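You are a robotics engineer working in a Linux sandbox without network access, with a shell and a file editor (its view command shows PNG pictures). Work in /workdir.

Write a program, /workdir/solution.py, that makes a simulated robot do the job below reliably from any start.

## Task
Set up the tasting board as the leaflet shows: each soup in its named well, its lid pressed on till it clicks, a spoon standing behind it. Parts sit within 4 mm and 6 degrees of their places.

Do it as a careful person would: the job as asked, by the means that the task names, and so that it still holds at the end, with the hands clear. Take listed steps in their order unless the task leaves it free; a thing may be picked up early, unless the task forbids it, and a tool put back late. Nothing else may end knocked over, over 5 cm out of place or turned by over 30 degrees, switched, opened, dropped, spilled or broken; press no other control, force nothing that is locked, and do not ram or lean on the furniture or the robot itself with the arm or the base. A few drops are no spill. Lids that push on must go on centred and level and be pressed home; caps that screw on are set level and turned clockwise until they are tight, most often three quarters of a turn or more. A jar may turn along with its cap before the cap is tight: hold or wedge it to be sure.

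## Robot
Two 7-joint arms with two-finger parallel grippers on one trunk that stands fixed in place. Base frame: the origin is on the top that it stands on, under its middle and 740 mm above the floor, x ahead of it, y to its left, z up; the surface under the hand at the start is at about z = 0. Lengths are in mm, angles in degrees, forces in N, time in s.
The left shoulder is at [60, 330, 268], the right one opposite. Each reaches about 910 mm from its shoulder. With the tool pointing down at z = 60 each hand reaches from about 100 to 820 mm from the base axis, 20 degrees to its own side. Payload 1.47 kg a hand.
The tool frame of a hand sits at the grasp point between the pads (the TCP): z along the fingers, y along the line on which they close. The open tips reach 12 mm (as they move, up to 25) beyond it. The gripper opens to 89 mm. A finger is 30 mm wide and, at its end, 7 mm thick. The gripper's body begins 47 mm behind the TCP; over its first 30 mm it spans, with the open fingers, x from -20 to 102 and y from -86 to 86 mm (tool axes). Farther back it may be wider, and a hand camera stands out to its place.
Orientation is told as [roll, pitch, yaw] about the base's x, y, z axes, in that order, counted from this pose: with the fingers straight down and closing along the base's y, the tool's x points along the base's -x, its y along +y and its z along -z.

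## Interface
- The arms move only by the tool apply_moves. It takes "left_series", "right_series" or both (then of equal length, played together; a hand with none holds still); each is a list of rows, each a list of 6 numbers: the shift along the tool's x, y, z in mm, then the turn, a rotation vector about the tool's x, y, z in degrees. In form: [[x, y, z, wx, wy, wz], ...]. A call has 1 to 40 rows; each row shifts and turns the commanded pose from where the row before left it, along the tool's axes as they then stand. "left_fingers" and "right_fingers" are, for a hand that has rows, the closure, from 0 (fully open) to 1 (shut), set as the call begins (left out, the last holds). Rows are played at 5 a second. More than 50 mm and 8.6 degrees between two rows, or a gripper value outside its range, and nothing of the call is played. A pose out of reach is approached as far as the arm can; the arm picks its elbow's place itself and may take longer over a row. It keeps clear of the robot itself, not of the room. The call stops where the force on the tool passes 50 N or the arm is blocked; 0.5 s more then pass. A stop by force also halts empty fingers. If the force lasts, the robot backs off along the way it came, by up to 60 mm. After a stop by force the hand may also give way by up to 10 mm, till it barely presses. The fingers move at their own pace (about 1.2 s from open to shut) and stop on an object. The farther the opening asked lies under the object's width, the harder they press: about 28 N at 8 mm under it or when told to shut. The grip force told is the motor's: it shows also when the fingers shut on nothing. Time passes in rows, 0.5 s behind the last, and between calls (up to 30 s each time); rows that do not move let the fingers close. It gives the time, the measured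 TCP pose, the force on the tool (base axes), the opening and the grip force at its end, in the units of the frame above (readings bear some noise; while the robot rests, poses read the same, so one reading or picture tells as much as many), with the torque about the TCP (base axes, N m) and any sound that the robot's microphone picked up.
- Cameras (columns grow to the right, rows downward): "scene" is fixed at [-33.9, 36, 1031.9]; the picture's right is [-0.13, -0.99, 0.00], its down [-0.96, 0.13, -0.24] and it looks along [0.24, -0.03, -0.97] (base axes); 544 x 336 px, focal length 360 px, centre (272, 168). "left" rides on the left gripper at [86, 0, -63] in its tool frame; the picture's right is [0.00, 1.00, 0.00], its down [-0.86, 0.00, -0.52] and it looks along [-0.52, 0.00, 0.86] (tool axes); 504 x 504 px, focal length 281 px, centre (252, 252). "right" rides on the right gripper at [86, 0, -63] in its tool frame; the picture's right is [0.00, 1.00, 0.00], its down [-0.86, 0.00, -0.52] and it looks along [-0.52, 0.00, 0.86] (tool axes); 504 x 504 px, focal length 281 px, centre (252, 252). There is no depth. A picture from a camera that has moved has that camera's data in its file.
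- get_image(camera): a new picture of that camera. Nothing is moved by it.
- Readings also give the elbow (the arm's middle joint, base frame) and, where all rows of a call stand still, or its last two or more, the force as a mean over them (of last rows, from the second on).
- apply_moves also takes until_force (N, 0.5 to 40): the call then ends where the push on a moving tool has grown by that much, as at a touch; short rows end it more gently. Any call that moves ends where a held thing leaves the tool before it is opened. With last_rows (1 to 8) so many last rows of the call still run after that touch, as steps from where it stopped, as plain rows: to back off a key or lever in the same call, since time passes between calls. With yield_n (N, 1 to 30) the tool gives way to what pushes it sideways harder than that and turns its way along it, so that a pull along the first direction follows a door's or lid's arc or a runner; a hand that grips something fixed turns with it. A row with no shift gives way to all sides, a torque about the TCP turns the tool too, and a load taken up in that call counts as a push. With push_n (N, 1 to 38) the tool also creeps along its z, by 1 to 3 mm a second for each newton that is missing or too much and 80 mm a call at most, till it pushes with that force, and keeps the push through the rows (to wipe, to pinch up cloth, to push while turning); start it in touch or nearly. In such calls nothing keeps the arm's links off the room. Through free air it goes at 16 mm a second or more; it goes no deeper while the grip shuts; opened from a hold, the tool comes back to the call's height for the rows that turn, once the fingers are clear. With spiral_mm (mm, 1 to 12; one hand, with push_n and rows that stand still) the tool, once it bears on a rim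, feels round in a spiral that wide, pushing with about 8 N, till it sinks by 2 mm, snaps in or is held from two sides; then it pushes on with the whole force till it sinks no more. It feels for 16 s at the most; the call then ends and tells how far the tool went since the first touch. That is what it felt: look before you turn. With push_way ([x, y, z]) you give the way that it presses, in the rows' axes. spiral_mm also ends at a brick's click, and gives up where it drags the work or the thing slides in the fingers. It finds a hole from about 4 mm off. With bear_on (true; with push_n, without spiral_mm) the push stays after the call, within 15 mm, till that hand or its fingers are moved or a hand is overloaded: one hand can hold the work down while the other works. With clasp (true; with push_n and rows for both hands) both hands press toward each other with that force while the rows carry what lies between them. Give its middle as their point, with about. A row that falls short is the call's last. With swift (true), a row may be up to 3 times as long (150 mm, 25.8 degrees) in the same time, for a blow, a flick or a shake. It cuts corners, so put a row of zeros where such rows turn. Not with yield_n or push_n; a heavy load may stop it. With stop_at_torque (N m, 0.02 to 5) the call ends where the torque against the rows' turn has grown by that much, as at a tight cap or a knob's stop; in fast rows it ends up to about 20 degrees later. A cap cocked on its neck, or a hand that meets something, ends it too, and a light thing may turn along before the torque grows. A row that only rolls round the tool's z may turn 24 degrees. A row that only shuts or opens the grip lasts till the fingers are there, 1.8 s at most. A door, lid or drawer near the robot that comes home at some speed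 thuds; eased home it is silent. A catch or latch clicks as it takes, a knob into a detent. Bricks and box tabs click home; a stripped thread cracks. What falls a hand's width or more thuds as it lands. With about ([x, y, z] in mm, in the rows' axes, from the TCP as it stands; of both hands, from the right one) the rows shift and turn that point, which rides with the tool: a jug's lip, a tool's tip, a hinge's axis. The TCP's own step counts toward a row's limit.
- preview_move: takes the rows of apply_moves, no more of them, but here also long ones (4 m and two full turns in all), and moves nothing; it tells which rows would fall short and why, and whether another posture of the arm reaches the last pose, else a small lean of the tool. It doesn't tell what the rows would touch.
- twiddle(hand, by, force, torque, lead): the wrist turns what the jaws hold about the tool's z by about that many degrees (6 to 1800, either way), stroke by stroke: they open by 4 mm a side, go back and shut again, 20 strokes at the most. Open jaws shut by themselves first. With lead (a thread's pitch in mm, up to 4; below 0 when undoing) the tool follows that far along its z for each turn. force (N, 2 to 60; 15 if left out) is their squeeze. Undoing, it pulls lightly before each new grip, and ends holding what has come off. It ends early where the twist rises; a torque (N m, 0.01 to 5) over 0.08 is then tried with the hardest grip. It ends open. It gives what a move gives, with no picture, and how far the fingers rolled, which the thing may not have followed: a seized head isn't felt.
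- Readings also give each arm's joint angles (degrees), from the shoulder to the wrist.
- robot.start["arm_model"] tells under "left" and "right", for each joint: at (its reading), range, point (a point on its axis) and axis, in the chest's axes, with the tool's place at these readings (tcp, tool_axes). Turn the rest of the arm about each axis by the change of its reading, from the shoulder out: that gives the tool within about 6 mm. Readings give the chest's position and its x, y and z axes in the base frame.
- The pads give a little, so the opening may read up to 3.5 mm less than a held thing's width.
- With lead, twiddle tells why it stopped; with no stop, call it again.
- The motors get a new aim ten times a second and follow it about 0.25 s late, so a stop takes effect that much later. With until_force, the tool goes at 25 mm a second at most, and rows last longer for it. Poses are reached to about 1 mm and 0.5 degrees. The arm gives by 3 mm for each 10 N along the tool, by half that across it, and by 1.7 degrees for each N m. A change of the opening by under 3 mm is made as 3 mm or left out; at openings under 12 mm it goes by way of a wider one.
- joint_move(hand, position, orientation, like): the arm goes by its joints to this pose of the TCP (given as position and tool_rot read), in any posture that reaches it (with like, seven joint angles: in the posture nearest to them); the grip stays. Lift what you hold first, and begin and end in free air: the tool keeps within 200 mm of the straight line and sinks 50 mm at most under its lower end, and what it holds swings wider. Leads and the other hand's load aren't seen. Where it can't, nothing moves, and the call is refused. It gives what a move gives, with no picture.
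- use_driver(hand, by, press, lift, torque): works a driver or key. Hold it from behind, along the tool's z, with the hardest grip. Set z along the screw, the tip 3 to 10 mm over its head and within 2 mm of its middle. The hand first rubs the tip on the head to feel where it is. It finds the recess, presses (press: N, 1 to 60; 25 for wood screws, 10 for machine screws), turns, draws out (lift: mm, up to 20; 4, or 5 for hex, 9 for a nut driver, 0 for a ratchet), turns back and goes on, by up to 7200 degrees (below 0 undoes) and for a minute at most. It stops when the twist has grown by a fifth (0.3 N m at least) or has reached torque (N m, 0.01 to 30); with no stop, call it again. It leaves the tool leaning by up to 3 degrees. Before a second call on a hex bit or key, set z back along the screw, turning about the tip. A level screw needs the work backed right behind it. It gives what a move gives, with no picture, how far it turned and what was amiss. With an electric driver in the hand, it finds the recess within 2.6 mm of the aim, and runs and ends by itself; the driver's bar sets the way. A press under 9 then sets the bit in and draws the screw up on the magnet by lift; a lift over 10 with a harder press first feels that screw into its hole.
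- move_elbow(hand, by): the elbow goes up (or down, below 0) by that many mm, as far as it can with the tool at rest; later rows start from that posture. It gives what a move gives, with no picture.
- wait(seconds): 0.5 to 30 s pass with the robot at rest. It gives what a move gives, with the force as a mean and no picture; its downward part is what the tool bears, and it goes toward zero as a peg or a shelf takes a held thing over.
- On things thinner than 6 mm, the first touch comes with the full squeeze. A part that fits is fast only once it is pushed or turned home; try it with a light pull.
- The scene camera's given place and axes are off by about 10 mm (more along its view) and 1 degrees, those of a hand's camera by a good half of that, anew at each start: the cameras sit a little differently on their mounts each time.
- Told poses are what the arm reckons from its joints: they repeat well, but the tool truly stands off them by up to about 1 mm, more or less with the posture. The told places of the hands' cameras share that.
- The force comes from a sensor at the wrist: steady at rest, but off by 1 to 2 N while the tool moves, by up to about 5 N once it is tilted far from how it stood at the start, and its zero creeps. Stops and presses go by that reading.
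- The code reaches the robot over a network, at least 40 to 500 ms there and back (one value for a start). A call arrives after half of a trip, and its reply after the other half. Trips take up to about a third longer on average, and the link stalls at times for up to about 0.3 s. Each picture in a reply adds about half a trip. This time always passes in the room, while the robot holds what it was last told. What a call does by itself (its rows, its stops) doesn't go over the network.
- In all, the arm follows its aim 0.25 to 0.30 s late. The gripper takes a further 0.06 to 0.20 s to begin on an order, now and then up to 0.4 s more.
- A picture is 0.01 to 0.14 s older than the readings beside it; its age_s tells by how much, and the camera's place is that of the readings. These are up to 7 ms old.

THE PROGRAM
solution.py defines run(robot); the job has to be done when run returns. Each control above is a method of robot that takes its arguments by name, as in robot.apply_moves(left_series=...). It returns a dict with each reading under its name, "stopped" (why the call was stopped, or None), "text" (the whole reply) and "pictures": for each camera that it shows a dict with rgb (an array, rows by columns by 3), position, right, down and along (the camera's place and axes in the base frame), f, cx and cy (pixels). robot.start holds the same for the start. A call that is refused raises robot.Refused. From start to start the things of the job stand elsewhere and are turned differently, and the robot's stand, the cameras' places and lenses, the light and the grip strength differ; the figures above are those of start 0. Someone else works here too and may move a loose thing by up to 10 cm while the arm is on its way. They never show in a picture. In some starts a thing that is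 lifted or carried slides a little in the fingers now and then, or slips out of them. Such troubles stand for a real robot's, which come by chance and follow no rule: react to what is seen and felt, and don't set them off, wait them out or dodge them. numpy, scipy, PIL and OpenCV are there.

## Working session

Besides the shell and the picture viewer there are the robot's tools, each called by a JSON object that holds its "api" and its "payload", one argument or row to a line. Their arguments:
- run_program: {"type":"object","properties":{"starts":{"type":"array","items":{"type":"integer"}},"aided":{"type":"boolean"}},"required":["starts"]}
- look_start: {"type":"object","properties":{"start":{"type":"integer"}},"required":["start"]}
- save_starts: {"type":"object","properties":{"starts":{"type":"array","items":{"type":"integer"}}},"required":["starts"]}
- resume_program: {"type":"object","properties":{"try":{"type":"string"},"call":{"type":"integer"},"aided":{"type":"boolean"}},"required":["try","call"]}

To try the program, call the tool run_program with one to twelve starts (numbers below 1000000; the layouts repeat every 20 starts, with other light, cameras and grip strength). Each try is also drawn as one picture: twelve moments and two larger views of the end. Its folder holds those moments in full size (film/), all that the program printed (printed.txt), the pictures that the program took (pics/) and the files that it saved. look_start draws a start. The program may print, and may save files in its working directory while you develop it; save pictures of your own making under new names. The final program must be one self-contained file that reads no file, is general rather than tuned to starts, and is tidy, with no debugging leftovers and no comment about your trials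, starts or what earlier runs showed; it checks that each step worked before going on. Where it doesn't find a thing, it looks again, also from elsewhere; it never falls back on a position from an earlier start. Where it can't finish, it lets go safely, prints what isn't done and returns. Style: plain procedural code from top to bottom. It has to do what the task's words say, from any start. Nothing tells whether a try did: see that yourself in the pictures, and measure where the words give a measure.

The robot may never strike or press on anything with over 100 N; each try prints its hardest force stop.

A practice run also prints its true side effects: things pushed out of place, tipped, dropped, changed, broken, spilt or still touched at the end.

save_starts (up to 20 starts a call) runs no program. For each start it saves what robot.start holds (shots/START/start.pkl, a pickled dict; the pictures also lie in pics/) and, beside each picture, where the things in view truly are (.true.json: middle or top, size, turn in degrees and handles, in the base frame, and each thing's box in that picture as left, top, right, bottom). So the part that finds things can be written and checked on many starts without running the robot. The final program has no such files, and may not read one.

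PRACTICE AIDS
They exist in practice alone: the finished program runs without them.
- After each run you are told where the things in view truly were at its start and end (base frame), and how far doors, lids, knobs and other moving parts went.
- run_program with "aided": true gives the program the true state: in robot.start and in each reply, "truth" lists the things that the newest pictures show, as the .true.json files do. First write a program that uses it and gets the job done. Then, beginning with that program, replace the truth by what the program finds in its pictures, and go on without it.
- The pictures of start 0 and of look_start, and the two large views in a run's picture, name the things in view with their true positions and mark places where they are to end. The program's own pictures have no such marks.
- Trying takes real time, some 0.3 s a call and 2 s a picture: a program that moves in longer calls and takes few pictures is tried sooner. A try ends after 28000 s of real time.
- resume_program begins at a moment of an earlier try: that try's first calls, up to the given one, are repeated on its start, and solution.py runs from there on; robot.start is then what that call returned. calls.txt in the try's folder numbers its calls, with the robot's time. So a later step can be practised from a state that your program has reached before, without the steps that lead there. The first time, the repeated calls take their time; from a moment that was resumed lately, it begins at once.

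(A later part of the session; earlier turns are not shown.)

```bash
cd /workdir && cat src/c_vision.py
```

```text
# ---------------------------------------------------------------- outlines of the things
# An outline is a list of edge points (x, y, z), each with the level direction (dx, dy) in
# which the picture gets brighter there.

def circle(radius, count, brighter, x=0, y=0, z=0):
    """A round edge; brighter is 1 where the outside is the brighter side, else -1."""
    angles = np.arange(count) * 2 * np.pi / count
    return [(x + radius * c, y + radius * s, z, brighter * c, brighter * s)
            for c, s in zip(np.cos(angles), np.sin(angles))]


def bead(radius, brighter):
    """An edge of a cup's rolled rim as it shows from the side of -x, but for where the pads touch."""
    return [(x, y, -0.95 * brighter * x / radius, dx, dy)
            for x, y, _, dx, dy in circle(radius, 32, brighter) if abs(y) < 0.95 * radius]


def oblong(x0, x1, half, pitch, z=0):
    """The edge of a bright oblong."""
    along, across = np.arange(-half + 5, half - 4, pitch), np.arange(x0 + 4, x1 - 3, pitch / 3)
    return ([(x, y, z, way, 0) for x, way in ((x0, 1), (x1, -1)) for y in along]
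            + [(x, way * half, z, 0, -way) for way in (1, -1) for x in across])


def loop(wide, long, z, across=0, count=20):
    """Points round an oval and a step ahead of each; it lies level, or upright if across is 2."""
    angles = np.arange(count)[:, None] * 2 * np.pi / count + [0, 0.1]
    points = np.zeros((count, 2, 3)) + [0, 0, z]
    points[..., 1] += wide * np.sin(angles)
    points[..., across] += long * np.cos(angles)
    return points


def handle(length, pitch):
    """The end of a spoon's handle and that much of its sides."""
    return ([point for point in circle(3, 20, -1) if point[0] < 0]
            + [(x, 3 * way, 0, 0, -way) for way in (1, -1) for x in np.arange(0, length, pitch)])


STRIP_EDGE = oblong(-58, -30, 160.2, 10, z=0.4)
HOLE_EDGES = [point for y in WELL_YS for point in circle(3.6, 10, 1, x=HOLE_X, y=y)]
WELL_EDGES = [point for y in WELL_YS for point in circle(20.7, 20, 1, y=y)]

# Each outline comes with the layer of the picture in which it shows best.
OUTLINES = {name: (layer, np.array(points, float)) for name, layer, points in (
    ("board", "grey", STRIP_EDGE + HOLE_EDGES),
    ("bare board", "grey", STRIP_EDGE + HOLE_EDGES + WELL_EDGES),
    ("well", "grey", circle(20.7, 32, 1)),
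    ("hole", "grey", circle(3.6, 20, 1)),
    ("cup", "blue", circle(25.7, 32, -1) + circle(23.8, 32, 1)),
    ("far cup", "blue", circle(26.6, 24, -1) + circle(22.6, 24, 1)),
    ("held cup", "blue", bead(25.3, -1) + bead(23.8, 1) + [point for point in circle(18.5, 36, -1, z=-43.1) if point[0] < -4]),
    ("lid", "blue", circle(28.4, 48, -1)),
    ("held lid", "blue", circle(18.2, 32, -1, z=10.6) + [point for point in circle(28.4, 48, -1, z=-7.4) if point[0] < -8]),
    ("block", "blue", oblong(-22, 22, 85, 8)),
    ("leaflet", "blue", [(0, y, 0, 1, 0) for y in range(-200, 201, 20)] + 3 * [(8, 214, 0, 0, -1), (8, -214, 0, 0, 1)]),
    ("tip", "warm", handle(7, 1.5)),
)}
SPOON_PARTS = np.array([np.vstack([loop(9.4, 16.3, BOWL_MIDDLE, 2) - [1.6, 0, 0], loop(6, 8.4, BOWL_MIDDLE, 2) + [1.3, 0, 0]]),
                        np.vstack([loop(2.8, 2.8, 14), loop(2.8, 2.8, 60)])])[:, :, 0]
NEARBY = [(x, y, 0) for x in (0, -4, 4) for y in (0, -4, 4)]


def hand_boxes(width):
    """The fingers, their links, the body and the camera as boxes (low, high) in tool axes."""
    half, tip = width / 2, 25 - 13 * (width / FULL_WIDTH) ** 3
    boxes = []
    for way in (1, -1):
        boxes += [np.sort([[-15, way * half, tip - 40], [15, way * (half + 12), tip]], axis=0),
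                  np.sort([[-18, way * (half + 4), -47], [18, way * (half + 36), tip - 36]], axis=0)]
    return np.array(boxes + [[[-40, -half - 42, -260], [40, half + 42, -47]], [[0, -40, -110], [102, 40, -47]]])


# ---------------------------------------------------------------- seeing

def make_view(hand, picture):
    """A picture with its camera, and with a mask of what the fingers leave free."""
    left, _, right = np.linalg.svd(np.array([picture["right"], picture["down"], picture["along"]], float).T)
    view = {"hand": hand, "told place": np.array(picture["position"], float), "told axes": left @ right,
            "f": picture["f"], "centre": np.array([picture["cx"], picture["cy"]]) - 0.5,
            "rgb": picture["rgb"].astype(np.float32)}
    view["blue"] = cv2.GaussianBlur(view["rgb"][..., 2], (0, 0), 0.6)
    view["grey"] = cv2.GaussianBlur(view["rgb"].mean(axis=2), (0, 0), 0.6)
    balanced = cv2.GaussianBlur(view["rgb"], (0, 0), 0.6) * np.float32(255 / white[hand])
    hue = cv2.cvtColor(balanced, cv2.COLOR_RGB2HSV)[..., 0]
    warmth = balanced[..., 0] - 1.7 * balanced[..., 2]
    view["warm"] = np.clip(warmth, 0, 40)
    view["orange"] = np.clip(warmth, 0, 80) * np.clip((14 - np.abs(hue - 25)) / 4, 0, 1)
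    view["free"] = np.zeros(view["grey"].shape, np.float32)
    view["free"][4:-4, 4:-4] = 1
    pose, axes = measured(hand)
    for box in hand_boxes(readings[hand + "_gripper_width"])[:4]:
        hide(view, np.array(list(product(*box.T))) @ axes.T + pose[:3])
    return view


def hide(view, points):
    """Masks the part of the picture that a body with these corners covers."""
    cv2.fillConvexPoly(view["free"], cv2.convexHull(np.clip(project(view, points), -5000, 5000).astype(np.int32)), 0)


def look(robot, hand):
    return make_view(hand, robot.get_image(camera=hand)["pictures"][hand])


def camera(view, fix=None):
    fix = mount[view["hand"]] if fix is None else fix
    axes = view["told axes"]
    return view["told place"] + axes @ fix[:3], axes @ Rotation.from_rotvec(fix[3:], degrees=True).as_matrix()


def project(view, points, fix=None):
    place, axes = camera(view, fix)
    local = (points - place) @ axes
    return view["centre"] + view["f"] * local[..., :2] / np.maximum(local[..., 2:], 1.0)


def values_at(image, pixels, order=1):
    return map_coordinates(image, [pixels[..., 1], pixels[..., 0]], order=order, prefilter=False)


def search(view, name, around, reach, yaws=(0,), cell=2.0, step=2.0, least=0.5):
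    """Poses within reach of a point where the picture fits an outline, the best first."""
    layer, outline = OUTLINES[name]
    margin, size = int((np.hypot(*outline[:, :2].T).max() + step) / cell) + 2, int(reach / cell)
    ticks = np.arange(-size - margin, size + margin + 1) * cell
    grid = np.stack(np.meshgrid(ticks, ticks, [0], indexing="ij"), axis=-1)[:, :, 0] + around[:3]
    pixels = project(view, grid).astype(np.float32)
    top = np.log(cv2.remap(view[layer], pixels, None, cv2.INTER_LINEAR) + 10)
    top[cv2.remap(view["free"], pixels, None, cv2.INTER_NEAREST) == 0] = np.nan
    scores = np.zeros((len(yaws), 2 * size + 1, 2 * size + 1), np.float32)
    for score, yaw in zip(scores, yaws):
        turn = turned([0, 0, 0, 0, yaw])[:2, :2]
        for point in outline:
            sides = [np.rint(turn @ (point[:2] + way * step * point[3:5]) / cell).astype(int) + margin for way in (1, -1)]
            bright, dark = (top[row:row + 2 * size + 1, column:column + 2 * size + 1] for row, column in sides)
            score += np.nan_to_num(np.tanh((bright - dark) / 0.15)) / len(outline)
    best = scores.max(axis=0)
    spread = int(20 / cell) * 2 + 1
    peaks = np.argwhere((best >= least) & (best == cv2.dilate(best, np.ones((spread, spread)))))
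    peaks = sorted(map(tuple, peaks), key=lambda peak: -best[peak])[:10]
    return [(np.r_[grid[row + margin, column + margin], 0, yaws[scores[:, row, column].argmax()]], best[row, column])
            for row, column in peaks]


def match_edges(view, name, pose, reach):
    """For each point of the outline at this pose: the edge nearby in the picture, if any."""
    layer, outline = OUTLINES[name]
    points, ways = outline[:, :3], np.c_[outline[:, 3:], np.zeros(len(outline))]
    pixels, beside, ahead = (project(view, placed(pose, points + shift))
                             for shift in (0, np.cross(ways, [0, 0, 0.1]), 0.1 * ways))
    normals = (beside - pixels)[:, ::-1] * [1, -1]
    normals /= np.linalg.norm(normals, axis=1, keepdims=True) + 1e-9
    normals *= np.sign((normals * (ahead - pixels)).sum(axis=1, keepdims=True))
    ticks = np.arange(-reach - 0.75, reach + 0.76, 0.25)
    profiles = values_at(view[layer], pixels[:, None] + ticks[:, None] * normals[:, None], order=3)
    slopes = profiles[:, 4:] - profiles[:, :-4]
    peak = np.clip(slopes.argmax(axis=1), 1, slopes.shape[1] - 2)
    before, at, after = (slopes[np.arange(len(peak)), peak + k] for k in (-1, 0, 1))
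    offsets = ticks[2:-2][peak] + 0.125 * np.clip((before - after) / (before - 2 * at + after - 1e-9), -2, 2)
    visible = values_at(view["free"], pixels, order=0) > 0
    found = visible & (at > 1 + 0.02 * profiles.mean(axis=1)) & (np.abs(offsets) < reach)
    return points[found], (pixels + offsets[:, None] * normals)[found], normals[found], visible.sum()


def misfit(view, match, pose, fix=None):
    points, pixels, normals, _ = match
    return ((project(view, placed(pose, points), fix) - pixels) * normals).sum(axis=1)


def fit(view, name, pose, slack, reaches=(5, 3, 2)):
    """Draws an outline onto the edges in the picture; slack tells how far each part of the
    pose may be off. Returns the pose and the share of the visible outline that bears it out."""
    first, slack = np.array(pose, float), np.array(slack, float)
    change = np.zeros(5)
    for reach in reaches:
        match = match_edges(view, name, first + change * slack, reach)
        if len(match[0]) < 8 or match[3] < 0.3 * len(OUTLINES[name][1]):
            return first, 0.0

        def errors(trial):
            off = misfit(view, match, first + trial * slack) / (0.2 * reach)
            return np.r_[np.sign(off) * np.sqrt(np.log1p(off ** 2)), trial]

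        change = least_squares(errors, change, max_nfev=20).x
    pose = first + change * slack
    return pose, (np.abs(misfit(view, match, pose)) < 1.0).sum() / match[3]


def best_fit(view, name, pose, shifts, slack, reaches=(5, 3, 2)):
    """The best of the fits that begin at these shifts from the pose."""
    return max((fit(view, name, pose + np.r_[shift, 0, 0], slack, reaches) for shift in shifts), key=lambda result: result[1])


def colour_at(view, points):
    pixels = project(view, np.array(points, float))
    pixels = pixels[values_at(view["free"], pixels, order=0) > 0]
    if len(pixels) < 0.5 * len(points):
        return None
    return np.median([values_at(view["rgb"][..., band], pixels) for band in range(3)], axis=1)


def soup_of(view, colour, backdrop):
    """Which soup has this colour. Glare only adds white, so the white part is left out; shade
    makes a colour dark, but not dull."""
    light, around = (np.array([colour, backdrop]) / white[view["hand"]]) ** 2.2
    tint = light - light.min()
    if tint.max() < min(0.27 * around.max(), 0.65 * light.max()):
        return DARK_SOUP
    hue = cv2.cvtColor(np.float32([[tint ** (1 / 2.2)]]), cv2.COLOR_RGB2HSV)[0, 0, 0]
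    return min(SOUP_HUES, key=lambda soup: abs((hue - SOUP_HUES[soup] + 180) % 360 - 180))


def soup_in(view, cup):
    colour = colour_at(view, placed(cup, np.array(circle(6, 8, 1, z=-8) + circle(11, 8, 1, z=-8))[:, :3]))
    return None if colour is None else soup_of(view, colour, np.median(view["rgb"][view["free"] > 0], axis=0))


def spoon_at(view, spot, least=2.5):
    """Whether a spoon's handle rises from the spot."""
    points = np.array(list(product((-2, 0, 2), (-2, 0, 2), range(4, 16, 2)))) + spot[:3]
    return values_at(view["orange"], project(view, points)).mean() > least


def spoon_end(view, guess):
    """Where the rounded end of a held spoon rests on the board, or None if it isn't near the guess.
    Its outline is taken to face the camera."""
    ball = np.r_[guess[:2], BOARD_TOP + KINDS["spoon"]["radius"]]
    x, y, z = ball - camera(view)[0]
    facing = np.r_[ball, np.degrees([-np.arctan2(np.hypot(x, y), -z), np.arctan2(y, x)])]
    for spread in (1, 2.5):
        ball, share = best_fit(view, "tip", facing, spread * np.array(NEARBY), (4, 3, 0, 0, 0))
        tip = np.r_[ball[:2], BOARD_TOP]
        if share > 0.5 and spoon_at(view, tip, 6):
            return tip
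    return None


def find_board(view, name, around, reach):
    """The board's pose, from that outline of it; None if it isn't in view. The wells are all
    alike, so a pose that is one well off fits too, only less well."""
    around = at_height(around, BOARD_TOP)
    poses = [pose for pose, _ in search(view, name, around, reach, np.arange(-30, 31, 2.0), 3, 4, least=0.25)[:4]]
    fits = [fit(view, name, pose, (9, 9, 8, 0, 3), (12, 8, 5, 3, 2)) for pose in poses + [around]]
    pose, share = max(fits, key=lambda result: result[1])
    return pose if share > 0.77 else None


def calibrate(hand, matches, board):
    """Works out how the camera sits, from views of the board with the wrist turned several ways."""
    def errors(values):
        fix, board, shifts = values[:6], np.r_[values[6:8], BOARD_TOP, 0, values[8]], values[9:].reshape(-1, 3)
        offs = [misfit(view, match, board + np.r_[shift, 0, 0], fix) / 0.3 for (view, match), shift in zip(matches, shifts)]
        offs = np.concatenate(offs)
        return np.r_[np.sign(offs) * np.sqrt(2 * np.sqrt(1 + offs ** 2) - 2), fix * [0.2, 0.2, 0.12, 2, 2, 2], 4 * shifts.ravel()]

    first = np.r_[mount[hand], board[[0, 1, 4]], np.zeros(3 * len(matches))]
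    values = least_squares(errors, first, max_nfev=40).x
    mount[hand] = values[:6]
    return np.r_[values[6:8], BOARD_TOP, 0, values[8]]


def on_board(x, y, z):
    board = world["board"]
    return np.r_[placed(board, [x, y, 0])[:2], z, 0, board[4]]


def in_block(y):
    block = world["block"]
    return np.r_[placed(block, [0, y, 0])[:2], BLOCK_FLOOR, 0, block[4]]


def over_board(poses, margin=0):
    local = np.abs((poses[..., :3] - world["board"][:3]) @ turned(world["board"]))
    return (local[..., 0] < 63 + margin) & (local[..., 1] < 165 + margin)


def loose(pose):
    """Whether a place lies on the free top: not on the board, nor among the stock behind."""
    middle = world["middle"]
    return not over_board(pose) and 0 < pose[0] < middle[0] + TABLE_BACK and abs(pose[1] - middle[1]) < TABLE_HALF


def find_block(view, around, reach):
    peaks = search(view, "block", np.r_[around[:2], BLOCK_TOP], reach, np.arange(-90, 90, 5.0), 3, 5, least=0.7)
    fits = [fit(view, "block", pose, (4, 4, 0, 0, 3)) for pose, _ in peaks[:3]]
    fits = [(share, pose) for pose, share in fits if share > 0.8 and loose(pose)]
    return max(fits, key=lambda pair: pair[0])[1] if fits else None


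def notice(view, around, reach):
    """Notes the loose cups and lids that the view shows within reach of a point."""
    for pose, _ in search(view, "far cup", np.r_[around[:2], KINDS["cup"]["depth"]], reach, cell=1, least=0.65):
        soup = soup_in(view, pose)
        if soup and loose(pose):
            world["cups"] = {name: cup for name, cup in world["cups"].items() if gap(cup, pose) > 25} | {soup: pose}
    for pose, _ in search(view, "lid", np.r_[around[:2], KINDS["lid"]["depth"]], reach, step=4, least=0.7):
        pose, share = fit(view, "lid", pose, (4, 4, 0, 0, 0))
        colour = colour_at(view, placed(pose, np.array(circle(24, 16, 1))[:, :3]))
        pale = colour is not None and np.ptp(np.log(colour / white[view["hand"]])) < 0.25
        if share > 0.85 and pale and loose(pose):
            world["lids"] = [lid for lid in world["lids"] if gap(lid, pose) > 35] + [pose]


def stance_of(view, y):
    """From right above the spoon behind the well at y, by fitting its silhouette: its hole's pose at
    the height of the bowl, and the spoon's lean (x, y) and twist in degrees. None if it isn't there."""
    lid, share = best_fit(view, "lid", on_board(0, y, KINDS["lid"]["to"]), 2 * np.array(NEARBY), (3, 3, 2, 0, 0))
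    hole = raised(target_of("spoon", y), BOWL_MIDDLE)
    if share > 0.6:
        hole[:2] = placed(lid, [HOLE_X, 0, 0])[:2]
    ticks = np.arange(-24, 24, 0.25)
    grid = np.stack(np.meshgrid(ticks, ticks, [0]), axis=-1)[:, :, 0]
    pixels, eye = project(view, placed(hole, grid)), (camera(view)[0] - hole[:3]) @ turned(hole)
    blot = grid[values_at(view["orange"], pixels) > 30]
    if len(blot) < 300:
        return None
    warm = values_at(view["rgb"] @ ([255, 0, -255] / white[view["hand"]]), pixels, order=3)
    warm = np.clip((warm - np.percentile(warm, 30, axis=0) - 36) / 20, -1, 1)

    def mismatch(stance):
        axes = turned([0, 0, 0, 0, stance[2]]).T + np.outer([0, 0, 1], np.radians([*stance[:2], 0]))
        points = SPOON_PARTS @ axes + [*stance[3:], -BOWL_MIDDLE] - eye
        mask = np.zeros(warm.shape, np.uint8)
        for part in (eye - points * eye[2] / points[..., 2:])[..., :2]:
            cv2.fillConvexPoly(mask, cv2.convexHull(np.int32((part + 24) * 64 + 0.5)), 255, cv2.LINE_AA, 4)
        return stance[3:] @ stance[3:] - (mask * warm).sum() / (255 * 16)

    lean = 0.87 * blot.mean(axis=0)[:2]
    guesses = np.array([[np.r_[lean, twist + half, 0, 0] for half in (0, 180)] for twist in range(0, 180, 10)])
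    steps, limits = np.vstack([np.zeros(5), np.diag([1.5, 1.5, 8, 1, 1])]), {"xatol": 0.05, "fatol": 0.05}
    fits = [minimize(mismatch, guess, method="Nelder-Mead", options={"initial_simplex": guess + steps, **limits})
            for guess in min(guesses, key=lambda pair: sum(map(mismatch, pair)))]
    stance = min(fits, key=lambda result: result.fun).x
    return hole, stance[:2], (stance[2] + 180) % 360 - 180
```

```bash
cd /workdir && cat src/c_stray.py src/d_plan.py
```

```text
# ---------------------------------------------------------------- finding a thing that has fallen

# Per kind: the height of its middle over its marked point, its edges, and points inside it.
SHAPES = {
    "cup": (-18, np.vstack([loop(24.8, 24.8, 0, count=36), loop(18, 18, -44, count=12)]),
            np.vstack([loop(17, 17, -10, count=6), loop(12, 12, -34, count=6)])[:, 0]),
    "lid": (0, np.vstack([loop(28.4, 28.4, 0), loop(28.4, 28.4, -7.4), loop(18.2, 18.2, 10.6, count=14)]),
            np.vstack([loop(25, 25, -3, count=10), loop(12, 12, 8, count=3), loop(0, 0, -3, count=1)])[:, 0]),
    "spoon": (45, np.vstack([loop(9.5, 15, BOWL_MIDDLE, 2),
                             [[(0, y, z), (0, y, z + 1)] for y in (-3, 3) for z in range(3, 60, 5)]]),
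              np.vstack([loop(6, 11, BOWL_MIDDLE, 2, 6)[:, 0], [(0, 0, z) for z in (2, 4, 20, 40, 55)]])),
}


def evidence(view, kind, soup):
    """Three layers: the edges in the picture with their direction (as twice its angle, in two
    parts), and how much the colour is like that of the thing."""
    light = np.log(cv2.GaussianBlur(view["rgb"], (0, 0), 0.7) / np.float32(white[view["hand"]]) + 0.03)
    down, right = np.gradient(light, axis=(0, 1))
    slopes = right + 1j * down
    edges = (slopes ** 2).sum(axis=2) / ((np.abs(slopes) ** 2).sum(axis=2) + 0.004)
    tint = light[..., ::2] - light[..., 1:2]
    if kind == "cup":
        wood = np.median(np.vstack([tint[np.linalg.norm(tint - WOOD_TINT, axis=2) < 0.12], WOOD_TINT]), axis=0)
        *way, least = SOUP_TINTS[soup]
        like = np.clip(((tint - wood) @ way - least) / 0.06, 0, 1)
        like *= np.clip((-0.4 - light[..., 1]) / 0.2, soup != DARK_SOUP, 1)
    elif kind == "lid":
        like = np.clip(2.5 - np.linalg.norm(tint - [-0.02, 0.03], axis=2) / 0.08, 0, 1)
        like *= np.clip((light[..., 1] + 1.1) / 0.2, 0, 1)
    else:
        like = np.clip(view["orange"] / 40, 0, 1)
    return np.dstack([edges.real, edges.imag, like]).astype(np.float32) * view["free"][..., None]


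def clearance(points, margin):
    """How high these points are over the table, the board or what sits in its wells, all taken
    to be wider by the margin."""
    local = (points - world["board"][:3]) @ turned(world["board"])
    ground = BOARD_TOP * over_board(points, margin)
    for y in WELL_YS:
        off = np.hypot(local[..., 0], local[..., 1] - y)
        ground[off < 20.7 - margin] = 9
        for kind, top in (("cup", 53), ("lid", 63)):
            if (kind, y) in world["done"]:
                ground[off < KINDS[kind]["radius"] + margin] = top
    return points[..., 2] - ground


def support(views, layers, kind, poses):
    """How well the pictures bear out the thing's edges and colour, with its middle at these poses."""
    middle, edges, inside = SHAPES[kind]
    points = np.vstack([edges[:, 0], edges[:, 1], inside]) - [0, 0, middle]
    points = points @ turned(poses).transpose(0, 2, 1) + poses[:, None, :3]
    count, length, scores = len(edges), np.linalg.norm(edges[:, 1] - edges[:, 0], axis=1), []
    for view, layer in zip(views, layers):
        pixels = project(view, points).astype(np.float32)
        values = cv2.remap(layer, pixels, None, cv2.INTER_LINEAR)
        scale = np.linalg.norm(poses[:, :3] - view["told place"], axis=1, keepdims=True) / view["f"] / length
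        along = (pixels[:, count:2 * count] - pixels[:, :count]) @ [1, 1j] * scale + 1e-6
        fits = -((values[:, :count, :2] @ [1, -1j]) * along ** 2).real / np.maximum(np.abs(along), np.abs(along) ** 2)
        scores.append((0.3 + fits.mean(axis=1)) * values[:, 2 * count:, 2].mean(axis=1))
    lowest = clearance(points, -5).min(axis=1)
    return np.mean(scores, axis=0) - np.clip(0.03 * (np.abs(lowest - 2) - 5), 0, 0.3)


def settle(views, layers, kind, middle):
    """The pose with its middle near that point that fits the pictures best, and how well it does.
    Poses are tried at random, and the best of them are varied less and less."""
    rng, best = np.random.default_rng(0), np.tile(np.r_[middle, 0, 0, 0], (400, 1))
    for spread, keep in ((7, 200), (4, 100), (3, 60), (2, 40), (1.5, 20), (1, 10), (0.6, 10), (0.3, 1)):
        trials = np.repeat(best, 20, axis=0)
        trials += rng.normal(size=trials.shape) * spread * np.repeat([1, 0.025 if kind == "spoon" else 0.05], 3)
        trials[:, 3:] /= np.linalg.norm(trials[:, 3:], axis=1, keepdims=True)
        poses = np.c_[trials[:, :3], np.degrees(np.arccos(trials[:, 5])), np.degrees(np.arctan2(trials[:, 4], trials[:, 3]))]
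        scores = support(views, [cv2.GaussianBlur(layer, (0, 0), 0.7 + 0.5 * spread) for layer in layers], kind, poses)
        best = trials[np.argsort(-scores)[:keep]]
    return poses[scores.argmax()], scores.max()


def locate(views, kind, soup, around, reach, others):
    """The middle and turn of a thing that may lie any way round within reach of a point, apart
    from the middles of the others, and how well the pictures bear that out."""
    layers, ticks = [evidence(view, kind, soup) for view in views], np.arange(-reach, reach + 1, 4)
    middles = np.array(list(product(around[0] + ticks, around[1] + ticks, range(3, 45 if kind == "spoon" else 66, 4))))
    likeness = np.mean([values_at(cv2.GaussianBlur(layer[..., 2], (0, 0), 3 if kind == "spoon" else 12), project(view, middles))
                        for view, layer in zip(views, layers)], axis=0)
    likeness[np.abs(clearance(middles, -5) - 18) > 20] = 0
    likeness[(middles - world["leaflet"][:3]) @ turned(world["leaflet"])[:, 0] > 10] = 0
    if world["block"] is not None:
        likeness[np.abs((middles - world["block"][:3]) @ turned(world["block"]) / [22, 85, 99]).max(axis=1) < 1] = 0
    for x, y, radius, _ in fixtures():
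        likeness[np.hypot(middles[:, 0] - x, middles[:, 1] - y) < radius + 20] = 0
    apart = 40 if kind == "cup" else 20
    for other in others:
        likeness[np.linalg.norm(middles - other, axis=1) < apart + 8] = 0
    found = [(None, 0)]
    for _ in range(6 if reach > 50 else 2):
        middle = middles[likeness.argmax()]
        likeness[np.linalg.norm(middles - middle, axis=1) < 30] = 0
        pose, score = settle(views, layers, kind, middle)
        free = all(gap(pose, post) > post[2] + 15 for post in fixtures())
        if free and all(np.linalg.norm(pose[:3] - other) > apart for other in others):
            found.append((pose, score))
    note("located", *max(found, key=lambda pair: pair[1]))
    return max(found, key=lambda pair: pair[1])


# ---------------------------------------------------------------- choosing grips and ways

def fixtures():
    """The robot's stands, the side wall and the stock at the back, as upright posts (x, y, radius, height)."""
    middle = world["middle"]
    posts = [(*shoulder[:2], 55, 500) for shoulder in SHOULDER.values()] + [(15, 0, 55, 500)]
    posts += [(x, middle[1] + TABLE_HALF + 100, 100, 500) for x in range(0, 800, 50)]
    return posts + [(middle[0] + TABLE_BACK + 50, middle[1] + y, 50, 120) for y in range(-TABLE_HALF, TABLE_HALF, 40)]


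def obstacles():
    """All that stands on the table, as such posts."""
    posts = fixtures()
    posts += [(*placed(world["leaflet"], [x, y, 0])[:2], 12, 1.75 * x + 10)
              for x in range(10, 170, 20) for y in range(-200, 201, 20)]
    posts += [(*on_board(x, y, 0)[:2], 18, BOARD_TOP) for x in (-47, 47) for y in range(-150, 151, 25)]
    posts += [(*cup[:2], 26, cup[2] + 1) for cup in world["cups"].values()]
    posts += [(*lid[:2], 28, lid[2] + 7) for lid in world["lids"]]
    for kind, y in world["done"]:
        posts.append((*target_of(kind, y)[:2], *{"cup": (26, 54), "lid": (28, 63), "spoon": (9, 100)}[kind]))
    if world["block"] is not None:
        posts += [(*in_block(y)[:2], 26, BLOCK_TOP) for y in BLOCK_YS] + [(*in_block(y)[:2], 9, 97) for y in world["spoons"]]
    return np.array(posts, float)


def target_of(kind, y):
    return on_board(HOLE_X if kind == "spoon" else 0, y, KINDS[kind]["to"])


def hand_points(width, back):
    """Points all over the hand, up to that far behind the TCP, in tool axes."""
    points = np.vstack([list(product(*(np.linspace(low, high, int((high - low) / 26) + 2) for low, high in box.T)))
                        for box in hand_boxes(width)])
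    return points[points[:, 2] > -back]


def with_hand(poses, points):
    return np.einsum("nij,pj->npi", tool_axes(poses), points) + poses[:, None, :3]


def tightness(poses, width, spot=None):
    """A cost for how near the hand at each pose comes to each sort of thing, but for the one at the spot."""
    points, posts = with_hand(poses, hand_points(width, 200)), obstacles()
    if spot is not None:
        distances = np.hypot(*(posts[:, :2] - spot[:2]).T)
        posts = posts[(distances > 12) & (distances < 300)]
    least = {0: np.full(len(poses), 30.0)}
    for x, y, radius, height in posts:
        beside, over = np.hypot(points[..., 0] - x, points[..., 1] - y) - radius, points[..., 2] - height
        least[radius] = np.minimum(least.get(radius, 30), np.maximum(beside, over).min(axis=1))
    return np.linalg.norm([0.1 * (30 - room) ** 2 for room in least.values()], axis=0)


def folding(hand, poses):
    """A cost for how tightly the arm folds on its way down to each pose."""
    span = np.minimum(arm_span(hand, poses), arm_span(hand, raised(poses, 55)))
    return 2 * np.maximum(165 - span, 0) if hand == "left" else 0.5 * np.maximum(150 - span, 0)


def mistrust(poses):
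    """A cost for poses like those in which a grip has failed."""
    return sum(25 * (np.abs(poses - missed) < [20, 20, 20, 3, 14]).all(axis=1) for missed in world["missed"])


def grip_poses(kind, spot, pitch, yaws):
    """Poses of the hand with a thing at that spot between its fingers."""
    poses = np.array([[*spot[:2], spot[2] + KINDS[kind]["above"], pitch, yaw] for yaw in yaws])
    if kind == "lid":
        poses[:, 2] += 14 * abs(np.sin(np.radians(pitch))) - 24 * (1 - np.cos(np.radians(pitch)))
        poses[:, :3] -= 14 * tool_axes(poses)[..., 2] * [1, 1, 0]
    return poses


def ranked_grips(kind, spots, target):
    """Ways to take one of the things at these spots to the target, the best first: the hand, the
    spot, and the hand's poses at both ends. Upright is best; near a shoulder the hand has to lean."""
    grips, usual = [], "left" if kind == "cup" else "right"
    pitches = {"cup": (0, -8, -16, -24, -32, 12), "lid": (0, -6, -12, -18), "spoon": (0, 10, 20, -10)}[kind]
    turns = np.arange(-360, 361, 180.0) + 90 if kind == "spoon" else np.arange(-360, 361, 15.0)
    for pitch, hand, spot in product(pitches, SIDE, spots):
        picks, puts = (grip_poses(kind, end, pitch, turns + (kind == "spoon") * end[4]) for end in (spot, target))
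        picks = picks[within_reach(hand, picks) & within_reach(hand, raised(picks, 70))]
        puts = puts[within_reach(hand, puts) & within_reach(hand, raised(puts, 60))
                    & (within_reach(hand, puts * [1, 1, 1, 0, 1]) | (kind != "lid"))]
        if not len(picks) or not len(puts):
            continue
        pick_costs, put_costs = (tightness(poses, KINDS[kind]["open"], end) + 0.02 * np.abs(winding(hand, poses) - 140)
                                 for poses, end in ((picks, spot), (puts, target)))
        pick_costs += folding(hand, picks) + mistrust(picks)
        swing = puts[None, :, 4] - picks[:, None, 4]
        costs = abs(pitch) + 20 * (hand != usual) + pick_costs[:, None] + put_costs + 0.03 * np.abs(swing)
        if kind == "spoon":
            costs[np.cos(np.radians(swing - target[4] + spot[4])) < 0] = np.inf
        grips += [(row.min(), hand, spot, pick, puts[row.argmin()]) for pick, row in zip(picks, costs) if row.min() < np.inf]
    return [grip[1:] for grip in sorted(grips, key=lambda grip: grip[0])]


def choose_grip(robot, kind, spots, target):
    """The best grip that the arm can really get to and carry through."""
    grips = ranked_grips(kind, spots, target)
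    for count, allowed in ((8, EASY), (40, EASY), (100, CRAMPED)):
        for hand, spot, pick, put in grips[:count]:
            park(robot, OTHER[hand])
            way = way_between(aim[hand][0], raised(pick, 55), 150) + [pick] + way_between(pick, put, 120)
            if can_follow(robot, hand, way, allowed):
                return hand, spot, pick, put
        for hand in SIDE:
            park(robot, hand)
    raise Stuck(f"no hand can take the {kind} to its place")


def low_ways(hand, kind, held, end):
    """Ways for the held thing to the end pose, the best first. They keep it low and over bare
    table, where a fall does least harm, and pass over other things only if need be."""
    start, size, posts = aim[hand][0], KINDS[kind], obstacles()
    underside = held + [0, 0, -size["depth"]] @ tool_axes(end)
    points = np.vstack([underside, hand_points(size["width"], 50)])
    margins, headroom = np.vstack([[size["radius"] + 10, SLIDE_ROOM]] + [[13, 9]] * (len(points) - 1)).T[..., None]
    low, high = np.minimum(start, end)[:2] - 100, np.maximum(start, end)[:2] + 101
    posts = posts[(posts[:, 3] < 200) & (posts[:, :2] > low - 140).all(axis=1) & (posts[:, :2] < high + 140).all(axis=1)]
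    ways = []
    for via in product(np.arange(low[0], high[0], 45), np.arange(low[1], high[1], 45)):
        first, second = gap(start, via), gap(via, end)
        corners = np.array([start, np.r_[via, 0, start[3:] + (end - start)[3:] * first / (first + second)], end])
        marks = np.linspace(0, first + second, int(max((first + second) / 16, abs(end[4] - start[4]) / 7)) + 2)
        poses = np.array([np.interp(marks, [0, first, first + second], part) for part in corners.T]).T * [1, 1, 0, 1, 1]
        spread = with_hand(poses, points)
        near = np.hypot(spread[..., :1] - posts[:, 0], spread[..., 1:2] - posts[:, 1]) < posts[:, 2] + margins
        floor = CARRY_HEIGHT - spread[:, 0, 2]
        needs = np.clip(np.where(near, posts[:, 3] + headroom - spread[..., 2:], 0).max(axis=(1, 2)), floor, floor + 100)
        poses[:, 2] = (needs - 1.5 * np.maximum(np.abs(marks - marks[:, None]) - 20, 0)).max(axis=1)
        if within_reach(hand, poses[2:-2]).all():
            risk = 1 + (poses[:, 2] - floor) / 10 + 3 * over_board(spread[:, 0], 30)
            ways.append((risk.mean() * (first + second), np.vstack([poses, end])))
    return [way for _, way in sorted(ways, key=lambda way: way[0])]


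def roomiest(robot, hand, poses, costs, width, spot=None):
    """Of these poses, the one that the arm can come down to with most room at least cost, or None."""
    usable = np.flatnonzero(within_reach(hand, poses) & within_reach(hand, raised(poses, 60)))
    costs = costs + folding(hand, poses) + mistrust(poses)
    usable = usable[np.argsort(costs[usable])[:200]]
    usable = usable[np.argsort(costs[usable] + tightness(poses[usable], width, spot))]
    for count, allowed in SHORTLISTS:
        for pose in poses[usable[:count]]:
            if can_follow(robot, hand, way_between(aim[hand][0], pose, 170), allowed):
                return pose
    return None


def free_places(hand, pitch):
    """Poses at that pitch with the hand down on the bare table in front, and what each costs."""
    spots = np.array([(x, world["middle"][1] + y, 0, pitch, 0) for x in range(170, 460, 35) for y in range(-420, 421, 40)], float)
    spots[:, 2] -= with_hand(spots[:1], hand_points(0, 200))[..., 2].min()
    posts = obstacles()
    room = (np.linalg.norm(spots[:, None, :2] - posts[:, :2], axis=2) - posts[:, 2]).min(axis=1) * ~over_board(spots)
    best = np.argsort(-room)[:max(10, (room > 60).sum())]
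    poses = np.array([np.r_[spot[:4], bearing(hand, spot) + SIDE[hand] * turn]
                      for spot in spots[best] for turn in range(60, 301, 30)])
    way, out = (np.linalg.norm(poses[:, :2] - place[:2], axis=1) for place in (aim[hand][0], SHOULDER[hand]))
    costs = 0.05 * way + 0.3 * np.maximum(300 - out, 0) + 0.05 * np.abs(winding(hand, poses) - 180)
    return poses, costs + np.repeat(np.maximum(100 - room[best], 0), 9)


def nearer_hand(spot):
    return "left" if spot[1] > 0 else "right"


def laying_places(robot, hand, upright, target):
    """Poses in which the hand can lay down a spoon that it would hold upright at that pitch, and what
    each costs: little only where a hand can then come at the spoon lengthwise, from its bowl."""
    poses, costs = free_places(hand, upright - 90 * np.sign(upright))
    usable = within_reach(hand, poses) & (np.linalg.norm(poses[:, :2] - aim[hand][0][:2], axis=1) > 40)
    options, efforts = [], np.full(len(poses), 600.0)
    for taker in SIDE:
        takes = poses * [1, 1, 0, 0, 1] + [0, 0, 22, 70, 180 * (upright > 0)]
        takes[:, 4] -= SIDE[taker] * 360 * (winding(taker, takes) // 360)
        effort = 2 * tightness(takes, 22) + 0.2 * np.abs(winding(taker, takes) - 180) + folding(taker, takes)
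        fit = usable & within_reach(taker, takes) & within_reach(taker, raised(takes, 90)) & (effort < 200)
        options += [(effort[n] + 40 * (taker != nearer_hand(target)), n, taker, takes[n]) for n in np.flatnonzero(fit)]
    for effort, n, taker, take in sorted(options, key=lambda option: option[0] + costs[option[1]]):
        way = way_between(aim[taker][0], take, 150)
        if (efforts < 600).sum() < 12 and can_follow(robot, taker, way, CRAMPED):
            efforts[n] = min(efforts[n], effort + 60 * strain(taker, way))
    return poses, costs + efforts


def fallen_grips(kind, thing, target):
    """Ways to take a fallen thing across its axis, the best first: the hand, its pose, the pitch
    at which it would then hold the thing upright, and whether it could go straight on to the target.
    Near the ground the pads take the thing with a corner."""
    grips, width = [], 2 * KINDS[kind]["radius"]
    turns = np.array([(0, 0, 0, pitch, thing[4] + turn) for pitch in range(-30, 71, 10) for turn in range(-540, 541, 10)])
    turns = turns[np.abs(tool_axes(turns)[..., 1] @ turned(thing)[:, 2]) < (0.1 if kind == "spoon" else 0.27)]
    axes = tool_axes(turns)
    up = turned(thing)[:, 2] @ axes
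    upright = np.degrees(np.arctan2(up[:, 0], -up[:, 2]))
    corner = np.einsum("nij,nj->ni", axes, np.outer(np.sign(turns[:, 3]), [-15, 0, 0]) + [0, 0, 15])
    points = np.vstack([hand_points(width, 200), hand_points(width + 16, 200)])
    for rank, along in enumerate(FALLEN_GRIPS[kind]):
        poses = np.c_[placed(thing, [0, 0, along]) - (points[:, 2].max() - 15) * axes[..., 2], turns[:, 3:]]
        part = clearance(with_hand(poses, points[points[:, 2] > 0]), 1).min(axis=1) / corner[:, 2]
        poses[:, :3] -= np.clip(part, 0.3, 0.85 if kind == "spoon" else 0.6)[:, None] * corner
        costs = 0.5 * tightness(poses, width + 16, thing) + 0.2 * np.abs(poses[:, 3]) + 60 * np.abs(up[:, 1]) + 5 * rank
        costs += 20 * np.clip(-1.5 - clearance(with_hand(poses, points), 1).min(axis=1), 0, 10) + mistrust(poses)
        if kind != "spoon":
            costs += 0.2 * np.abs(upright) + 2 * np.abs(upright - np.clip(upright, *PUT_PITCHES[kind]))
        for hand in SIDE:
            usable = within_reach(hand, poses) & within_reach(hand, raised(poses, 90))
            extra = 0.03 * np.abs(winding(hand, poses) - 180) + 0.02 * gap(thing, SHOULDER[hand]) + folding(hand, poses)
            direct = (kind == "spoon" and rank == 0) & (np.abs(upright) < 34)
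            extra -= (65 if hand == nearer_hand(target) else 50) * direct
            grips += [(costs[n] + extra[n], hand, poses[n], upright[n], direct[n]) for n in np.flatnonzero(usable)]
    return [grip[1:] for grip in sorted(grips, key=lambda grip: grip[0])]


def choose_fallen_grip(robot, kind, thing, target):
    """The best grip on a fallen thing that the arm can really get to."""
    grips = fallen_grips(kind, thing, target)
    for count, allowed in SHORTLISTS[1:]:
        for hand, pick, upright, direct in grips[:count]:
            park(robot, OTHER[hand])
            if can_follow(robot, hand, way_between(aim[hand][0], raised(pick, 70), 150) + [pick], allowed):
                return hand, pick, upright, direct
        for hand in SIDE:
            park(robot, hand)
    raise Stuck(f"no hand can get at the fallen {kind}")
```

```bash
cd /workdir && sed -n 1,330p src/e_job.py
```

```text
# ---------------------------------------------------------------- getting to know the table

def read_labels(view):
    """Sets the camera's white from the label strip and reads which soup each well is for."""
    margins = [(x, y, 0.4) for x in (-56.7, -31.3) for y in range(-150, 151, 10)]
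    paper = colour_at(view, placed(world["board"], margins))
    bars = [colour_at(view, placed(world["board"], [(-36.5, y + along, 0.4) for along in range(-30, 31, 5)])) for y in WELL_YS]
    if paper is not None:
        white[view["hand"]] = paper
        soups = [soup_of(view, bar, 0.7 * paper) for bar in bars if bar is not None]
        if len(set(soups)) == len(WELL_YS):
            world["soups"] = dict(zip(WELL_YS, soups))


def study_board(robot, hand, wide, board):
    """Learns from closer views of the board how the hand's camera sits, and reads the labels.
    Tells whether it could."""
    matches = [(wide, match_edges(wide, "bare board", board, 2))]
    world["board"] = calibrate(hand, matches, board)
    for wound in (50, 130, 210, 90, 170, 250):
        yaw = bearing(hand, world["board"]) + SIDE[hand] * wound
        pose = np.r_[on_board(-30, SIDE[hand] * 20, 0)[:2] + 40 * turned([0, 0, 0, 0, yaw])[:2, 0], 140, 0, yaw]
        travel(robot, hand, pose, 140)
        view = look(robot, hand)
        board = find_board(view, "bare board", world["board"], 30)
        if board is not None:
            matches.append((view, match_edges(view, "bare board", board, 2)))
            world["board"] = calibrate(hand, matches, board)
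        if len(matches) >= 4:
            for view, _ in matches[::-1]:
                read_labels(view)
            if "soups" in world:
                return True
    return False


def meet_board(robot, hand):
    """Finds the board and the leaflet from above, trying one place after another."""
    for x, y in ((370, 50), (340, -90), (340, 190), (280, 50)):
        pose = np.array([x, y, 310, 0, 0.0])
        pose[4] = SIDE[hand] * max(0, 45 - winding(hand, pose))
        travel(robot, hand, pose, 310)
        mount[hand] = np.zeros(6)
        wide = look(robot, hand)
        board = find_board(wide, "bare board", pose, 260)
        if board is not None and "soups" not in world:
            world["middle"] = board[:2]
        if board is not None and study_board(robot, hand, wide, board):
            break
    else:
        raise Stuck("the board and its labels cannot be made out")
    world.setdefault("leaflet", on_board(120, 0, 0))
    for pose, _ in search(wide, "leaflet", world["leaflet"], 90, np.arange(-16, 17, 2.0), 3, 6, least=0.9)[:1]:
        world["leaflet"] = pose


def views_round(robot, hand, spot, height):
    """Pictures of a spot from all round it, one after another."""
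    middle = world["middle"]
    over = np.array([np.clip(spot[0], 230, middle[0] + 70), np.clip(spot[1] - middle[1], -400, 400) + middle[1], height, 0, 0])
    for turn in (55, 140, 225, 305)[::1 if winding(hand, aim[hand][0]) < 180 else -1]:
        over[4] = bearing(hand, over) + SIDE[hand] * turn
        if within_reach(hand, over) and not travel(robot, hand, over.copy(), height, width=FULL_WIDTH):
            yield look(robot, hand)


def follow_board(robot, hand):
    """Looks whether the board has been shifted, and notes where it now is."""
    for view in views_round(robot, hand, world["board"], 220):
        board = find_board(view, "board", world["board"], 150)
        if board is not None:
            board, share = fit(view, "board", at_height(board, BOARD_TOP), (5, 5, 0, 0, 2))
            note("BOARD", board - world["board"], share)
            if share > 0.6:
                if gap(board, world["board"]) > 4 or abs(board[4] - world["board"][4]) > 1.5:
                    world["board"] = board
                return


def survey(robot, hand, enough, least=1):
    """Looks over the hand's side of the table from one place after another, till enough is known."""
    side, (x, y) = SIDE[hand], world["middle"]
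    spots = [(340, 60, 300, 150), (380, 200, 300, 90), (350, 340, 300, 140), (x + 40, 280, 280, 50),
             (x, 60, 280, 20), (290, -40, 250, 190), (290, 180, 220, 200), (330, 380, 220, 90)]
    for count, (ahead, aside, height, yaw) in enumerate(spots, 1):
        pose = np.array([ahead, y + side * aside, height, 0, side * yaw])
        if not within_reach(hand, pose):
            continue
        travel(robot, hand, pose, 200, width=FULL_WIDTH)
        view = look(robot, hand)
        notice(view, pose, 380)
        if world["block"] is None and (hand == "right" or count > least):
            world["block"] = find_block(view, pose, 330)
        if count >= least and enough():
            return


def spots_of(kind, y):
    """Where the things lie that could serve the well at y."""
    if kind == "cup":
        return [cup for soup, cup in world["cups"].items() if soup == world["soups"][y]]
    if kind == "lid":
        return [lid for lid in world["lids"] if over_board(lid)] or world["lids"]
    return [] if world["block"] is None else [in_block(place) for place in world["spoons"]]


def remember(kind, y, spot):
    if kind == "cup":
        world["cups"][world["soups"][y]] = spot
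    elif kind == "lid":
        world["lids"].append(spot)


def forget(kind, spot):
    if kind == "cup":
        world["cups"] = {soup: cup for soup, cup in world["cups"].items() if gap(cup, spot) > 25}
    elif kind == "lid":
        world["lids"] = [lid for lid in world["lids"] if gap(lid, spot) > 25]
    else:
        world["spoons"] = [y for y in world["spoons"] if gap(in_block(y), spot) > 15]


# ---------------------------------------------------------------- fetching

def sight(view, kind, spot, y):
    """The exact pose of the thing expected at the spot, or None if it isn't there."""
    if kind == "spoon":
        place = min(BLOCK_YS, key=lambda place: gap(in_block(place), spot))
        block, share = fit(view, "block", world["block"], (4, 4, 2, 0, 2), (9, 5, 3, 2))
        world["block"] = at_height(block, BLOCK_TOP) if share > 0.6 else find_block(view, spot, 200)
        return raised(in_block(place), block[2] - BLOCK_TOP) if share > 0.6 else None
    pose, share = best_fit(view, kind, spot, NEARBY, (3, 3, 1.5, 0, 0))
    there = share > 0.55 if kind == "lid" else share > 0.42 and soup_in(view, pose) == world["soups"][y]
    if not there:
        forget(kind, spot)
    notice(view, spot, 240)
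    return pose if there else None


def holds(hand, kind):
    return KINDS[kind]["shut"] + 2 < readings[hand + "_gripper_width"] < KINDS[kind]["width"] + 4


def missed(hand, pick):
    """Notes that a grip has failed, and gives what an empty hand brings back."""
    world["missed"].append(pick)
    return hand, None, None


def fetch(robot, kind, y):
    """Picks up a thing for the well at y. Returns the hand, its pose for setting the thing down
    and the thing's marked point in tool axes; the last two are None if it has got nothing."""
    size = KINDS[kind]
    hand, spot, pick, put = choose_grip(robot, kind, spots_of(kind, y), target_of(kind, y))
    if travel(robot, hand, raised(pick, 55), 150, width=size["open"]):
        return missed(hand, pick)
    for height in (55, 35):
        if height < 55:
            move(robot, hand, [raised(pick, height)], 10)
        view = look(robot, hand)
        seen = sight(view, kind, spot, y)
        if seen is None:
            return missed(hand, pick)
        spot, pick = seen, grip_poses(kind, seen, pick[3], [pick[4] + (seen[4] - spot[4]) * (kind == "spoon")])[0]
    lower(robot, hand, pick, 4)
    grip, axes = measured(hand)
    if grip[2] < pick[2] + 4:
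        set_fingers(robot, hand, size["shut"])
    if not holds(hand, kind):
        if kind == "spoon" and not spoon_at(view, at_height(spot, BLOCK_TOP)):
            forget(kind, spot)
        set_fingers(robot, hand, size["open"])
        rise(robot, hand, pick[2] + 55)
        return missed(hand, pick)
    forget(kind, spot)
    return hand, put, (spot[:3] - grip[:3]) @ axes * [1, 0, 1]


# ---------------------------------------------------------------- carrying

def pose_for(point, held, put):
    """The hand's pose, turned as put, that brings the held thing's marked point to a point."""
    return np.r_[point[:3] - tool_axes(put) @ held, put[3:]]


def carry(robot, hand, kind, held, end):
    """Takes the held thing to the end pose; tells whether it is still in the hand."""
    for _ in range(3):
        here = aim[hand][0]
        if gap(here, end) < 25:
            way = [at_height(here, end[2]), end]
        else:
            ways = (way for way in low_ways(hand, kind, held, end)[:8] if can_follow(robot, hand, np.vstack([way[:-1:3], end])))
            way = next(ways, way_between(here, end, 150))
        if not (move(robot, hand, way[:1], 12) or move(robot, hand, way[1:] if len(way) > 1 else way)) or not holds(hand, kind):
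            break
    return holds(hand, kind)


def see_held(view, kind, held, put):
    """Where the held cup or lid now sits in the fingers, and the hand's pose that levels it.
    What it covers in the picture is masked."""
    size, (pose, axes) = KINDS[kind], measured(view["hand"])
    expected = np.r_[pose[:3] + axes @ held, pose[3] - put[3], pose[4]]
    fits = [fit(view, "held " + kind, raised(expected, -down), (3, 2, 3, 5, 0), (7, 4, 3, 2)) for down in (0, 4, 8, 12)]
    fits = [(share - np.abs(thing - expected) @ [0, 0, 0.005, 0.02, 0], thing) for thing, share in fits if share > 0.5]
    thing = max(fits, key=lambda pair: pair[0])[1] if fits else expected
    note("held", kind, (thing[:3] - expected[:3]) @ axes, thing[3], max([pair[0] for pair in fits] + [0]))
    if kind == "cup":
        thing[:2] = (thing + expected)[:2] / 2   # the picture tells a cup's sideways place no better than the grip does
    foot = 19 if kind == "cup" else size["radius"] + 1
    hide(view, placed(thing, np.array(circle(size["radius"] + 1, 24, 1) + circle(foot, 24, 1, z=-size["depth"]))[:, :3]))
    return (thing[:3] - pose[:3]) @ axes, np.r_[put[:3], pose[3] - thing[3] if abs(thing[3]) > 2 else put[3], put[4]]


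def put_aside(robot, hand, poses, costs):
    """Sets what the hand holds down on the table, in the best of these poses that it gets to."""
    width = readings[hand + "_gripper_width"]
    for _ in range(3):
        down = roomiest(robot, hand, poses, costs, width + 20)
        if down is None or not move(robot, hand, way_between(aim[hand][0], at_height(down, 115), 170), 30):
            break
        world["missed"].append(down)
        if readings[hand + "_gripper_width"] < width - 3:
            break
    if readings[hand + "_gripper_width"] > width - 3:
        lower(robot, hand, at_height(aim[hand][0], poses[0, 2]), 3)
    set_fingers(robot, hand, max(width + 22, 30))


def deliver(robot, hand, kind, y, put, held):
    """Carries the held thing to its place and sets it there; tells whether it sits as it should."""
    mark, height = {"cup": ("well", BOARD_TOP), "lid": ("cup", KINDS["cup"]["to"]), "spoon": ("hole", BOARD_TOP)}[kind]
    for over in (38, 50, 64, 44):
        if not carry(robot, hand, kind, held, pose_for(raised(target_of(kind, y), over), held, put)):
            return False
        view = look(robot, hand)
        sits, level = (held, put) if kind == "spoon" else see_held(view, kind, held, put)
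        place, share = best_fit(view, mark, at_height(target_of(kind, y), height), NEARBY, (3, 3, 1.5 * (kind != "spoon"), 0, 0))
        note("mark", place - at_height(target_of(kind, y), height), share)
        if share < 0.45:
            continue
        if kind == "spoon":
            return set_spoon(robot, hand, put, held, place)
        place = raised(place, KINDS[kind]["to"] - height)
        seat = pose_for(place, sits, level)
        sounds.clear()
        move(robot, hand, [raised(seat, 22)], 10)
        touched = lower(robot, hand, raised(seat, -6), 3)
        note("seat", measured(hand)[0] - seat, touched)
        if touched and measured(hand)[0][2] < seat[2] + 4:
            return leave_cup(robot, hand, y, place) if kind == "cup" else press_lid(robot, hand, place)
        rise(robot, hand, seat[2] + 22, 10)
    put_aside(robot, hand, *free_places(hand, put[3]))
    return False


# ---------------------------------------------------------------- setting down

def leave_cup(robot, hand, y, rim):
    """Lets go of the cup; tells whether the right soup stands in the well."""
    set_fingers(robot, hand, 64)
    rise(robot, hand, rim[2] + 60)
    view = look(robot, hand)
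    cup, share = best_fit(view, "cup", rim, NEARBY, (3, 3, 3, 0, 0))
    note("cup", cup - rim, share)
    return share > 0.42 and gap(cup, rim) < 3 and cup[2] < rim[2] + 5 and soup_in(view, cup) == world["soups"][y]


def lid_on(robot, hand, flange):
    """Looks from above: the lid's pose if it lies centred on its cup, else None."""
    rise(robot, hand, flange[2] + 60)
    lid, share = best_fit(look(robot, hand), "lid", flange, NEARBY, (3, 3, 3, 0, 0))
    note("lid", lid - flange, share)
    return lid if share > 0.55 and gap(lid, flange) < 2.5 and lid[2] < flange[2] + 3.5 else None


def press_lid(robot, hand, flange):
    """Lets go of the lid, sees that it is centred, and presses on its flange till it clicks. One that
    takes the full force silently and stays centred was home already."""
    set_fingers(robot, hand, 44)
    lid = lid_on(robot, hand, flange)
    if lid is None:
        return False
    upright = np.r_[0, aim[hand][0][4]]
    if abs(aim[hand][0][3]) > 1:
        move(robot, hand, [np.r_[raised(lid, 60)[:3], upright]], 20)
        lid = best_fit(look(robot, hand), "lid", lid, NEARBY, (3, 3, 3, 0, 0))[0]
    over = np.r_[lid[:3], upright]
    move(robot, hand, [raised(over, 42)], 10)
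    lower(robot, hand, raised(over, 18), 4)
    note("touch", measured(hand)[0] - over)
    touch = aim[hand][0]
    for force in (12, 20, 27, 33, 38):
        move(robot, hand, [touch], rest=5, push_n=force)
        clicked = any("snap" in sound or "click" in sound for sound in sounds)
        if clicked:
            break
    rise(robot, hand, touch[2] + 30, 15)
    aim[hand] = measured(hand)
    if clicked:
        return True
    set_fingers(robot, hand, 60)
    return lid_on(robot, hand, lid) is not None


def set_spoon(robot, hand, put, held, hole):
    """Rests the spoon's end on the board beside the hole, where the picture shows exactly how far
    apart the two are, and then lowers it in."""
    beside = placed(hole, [-9, 0, 0])
    for _ in range(4):
        rest = pose_for(beside, held, put)
        move(robot, hand, [raised(rest, 22)], 10)
        if not lower(robot, hand, raised(rest, -8), 2.5, 2) or not holds(hand, "spoon"):
            break
        view, (touch, axes) = look(robot, hand), measured(hand)
        tip = spoon_end(view, touch[:3] + axes @ held)
        if tip is None:
            break
        hole = best_fit(view, "hole", hole, NEARBY, (3, 3, 0, 0, 0))[0]
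        note("tip", (tip - touch[:3]) @ axes - held, "hole", hole[:2] - tip[:2])
        held = (tip - touch[:3]) @ axes
        entry = pose_for(hole, held, put)
        move(robot, hand, [raised(aim[hand][0], 4), raised(entry, 4)], 4)
        lower(robot, hand, raised(entry, 1.5), 2.5)
        lower(robot, hand, raised(entry, -18), 2.5, 2)
        if 1 < entry[2] - measured(hand)[0][2] < 10:   # caught in the hole's mouth
            lower(robot, hand, raised(entry, -18), 8, 2)
        note("seat", measured(hand)[0] - entry)
        if measured(hand)[0][2] < entry[2] - 6:
```

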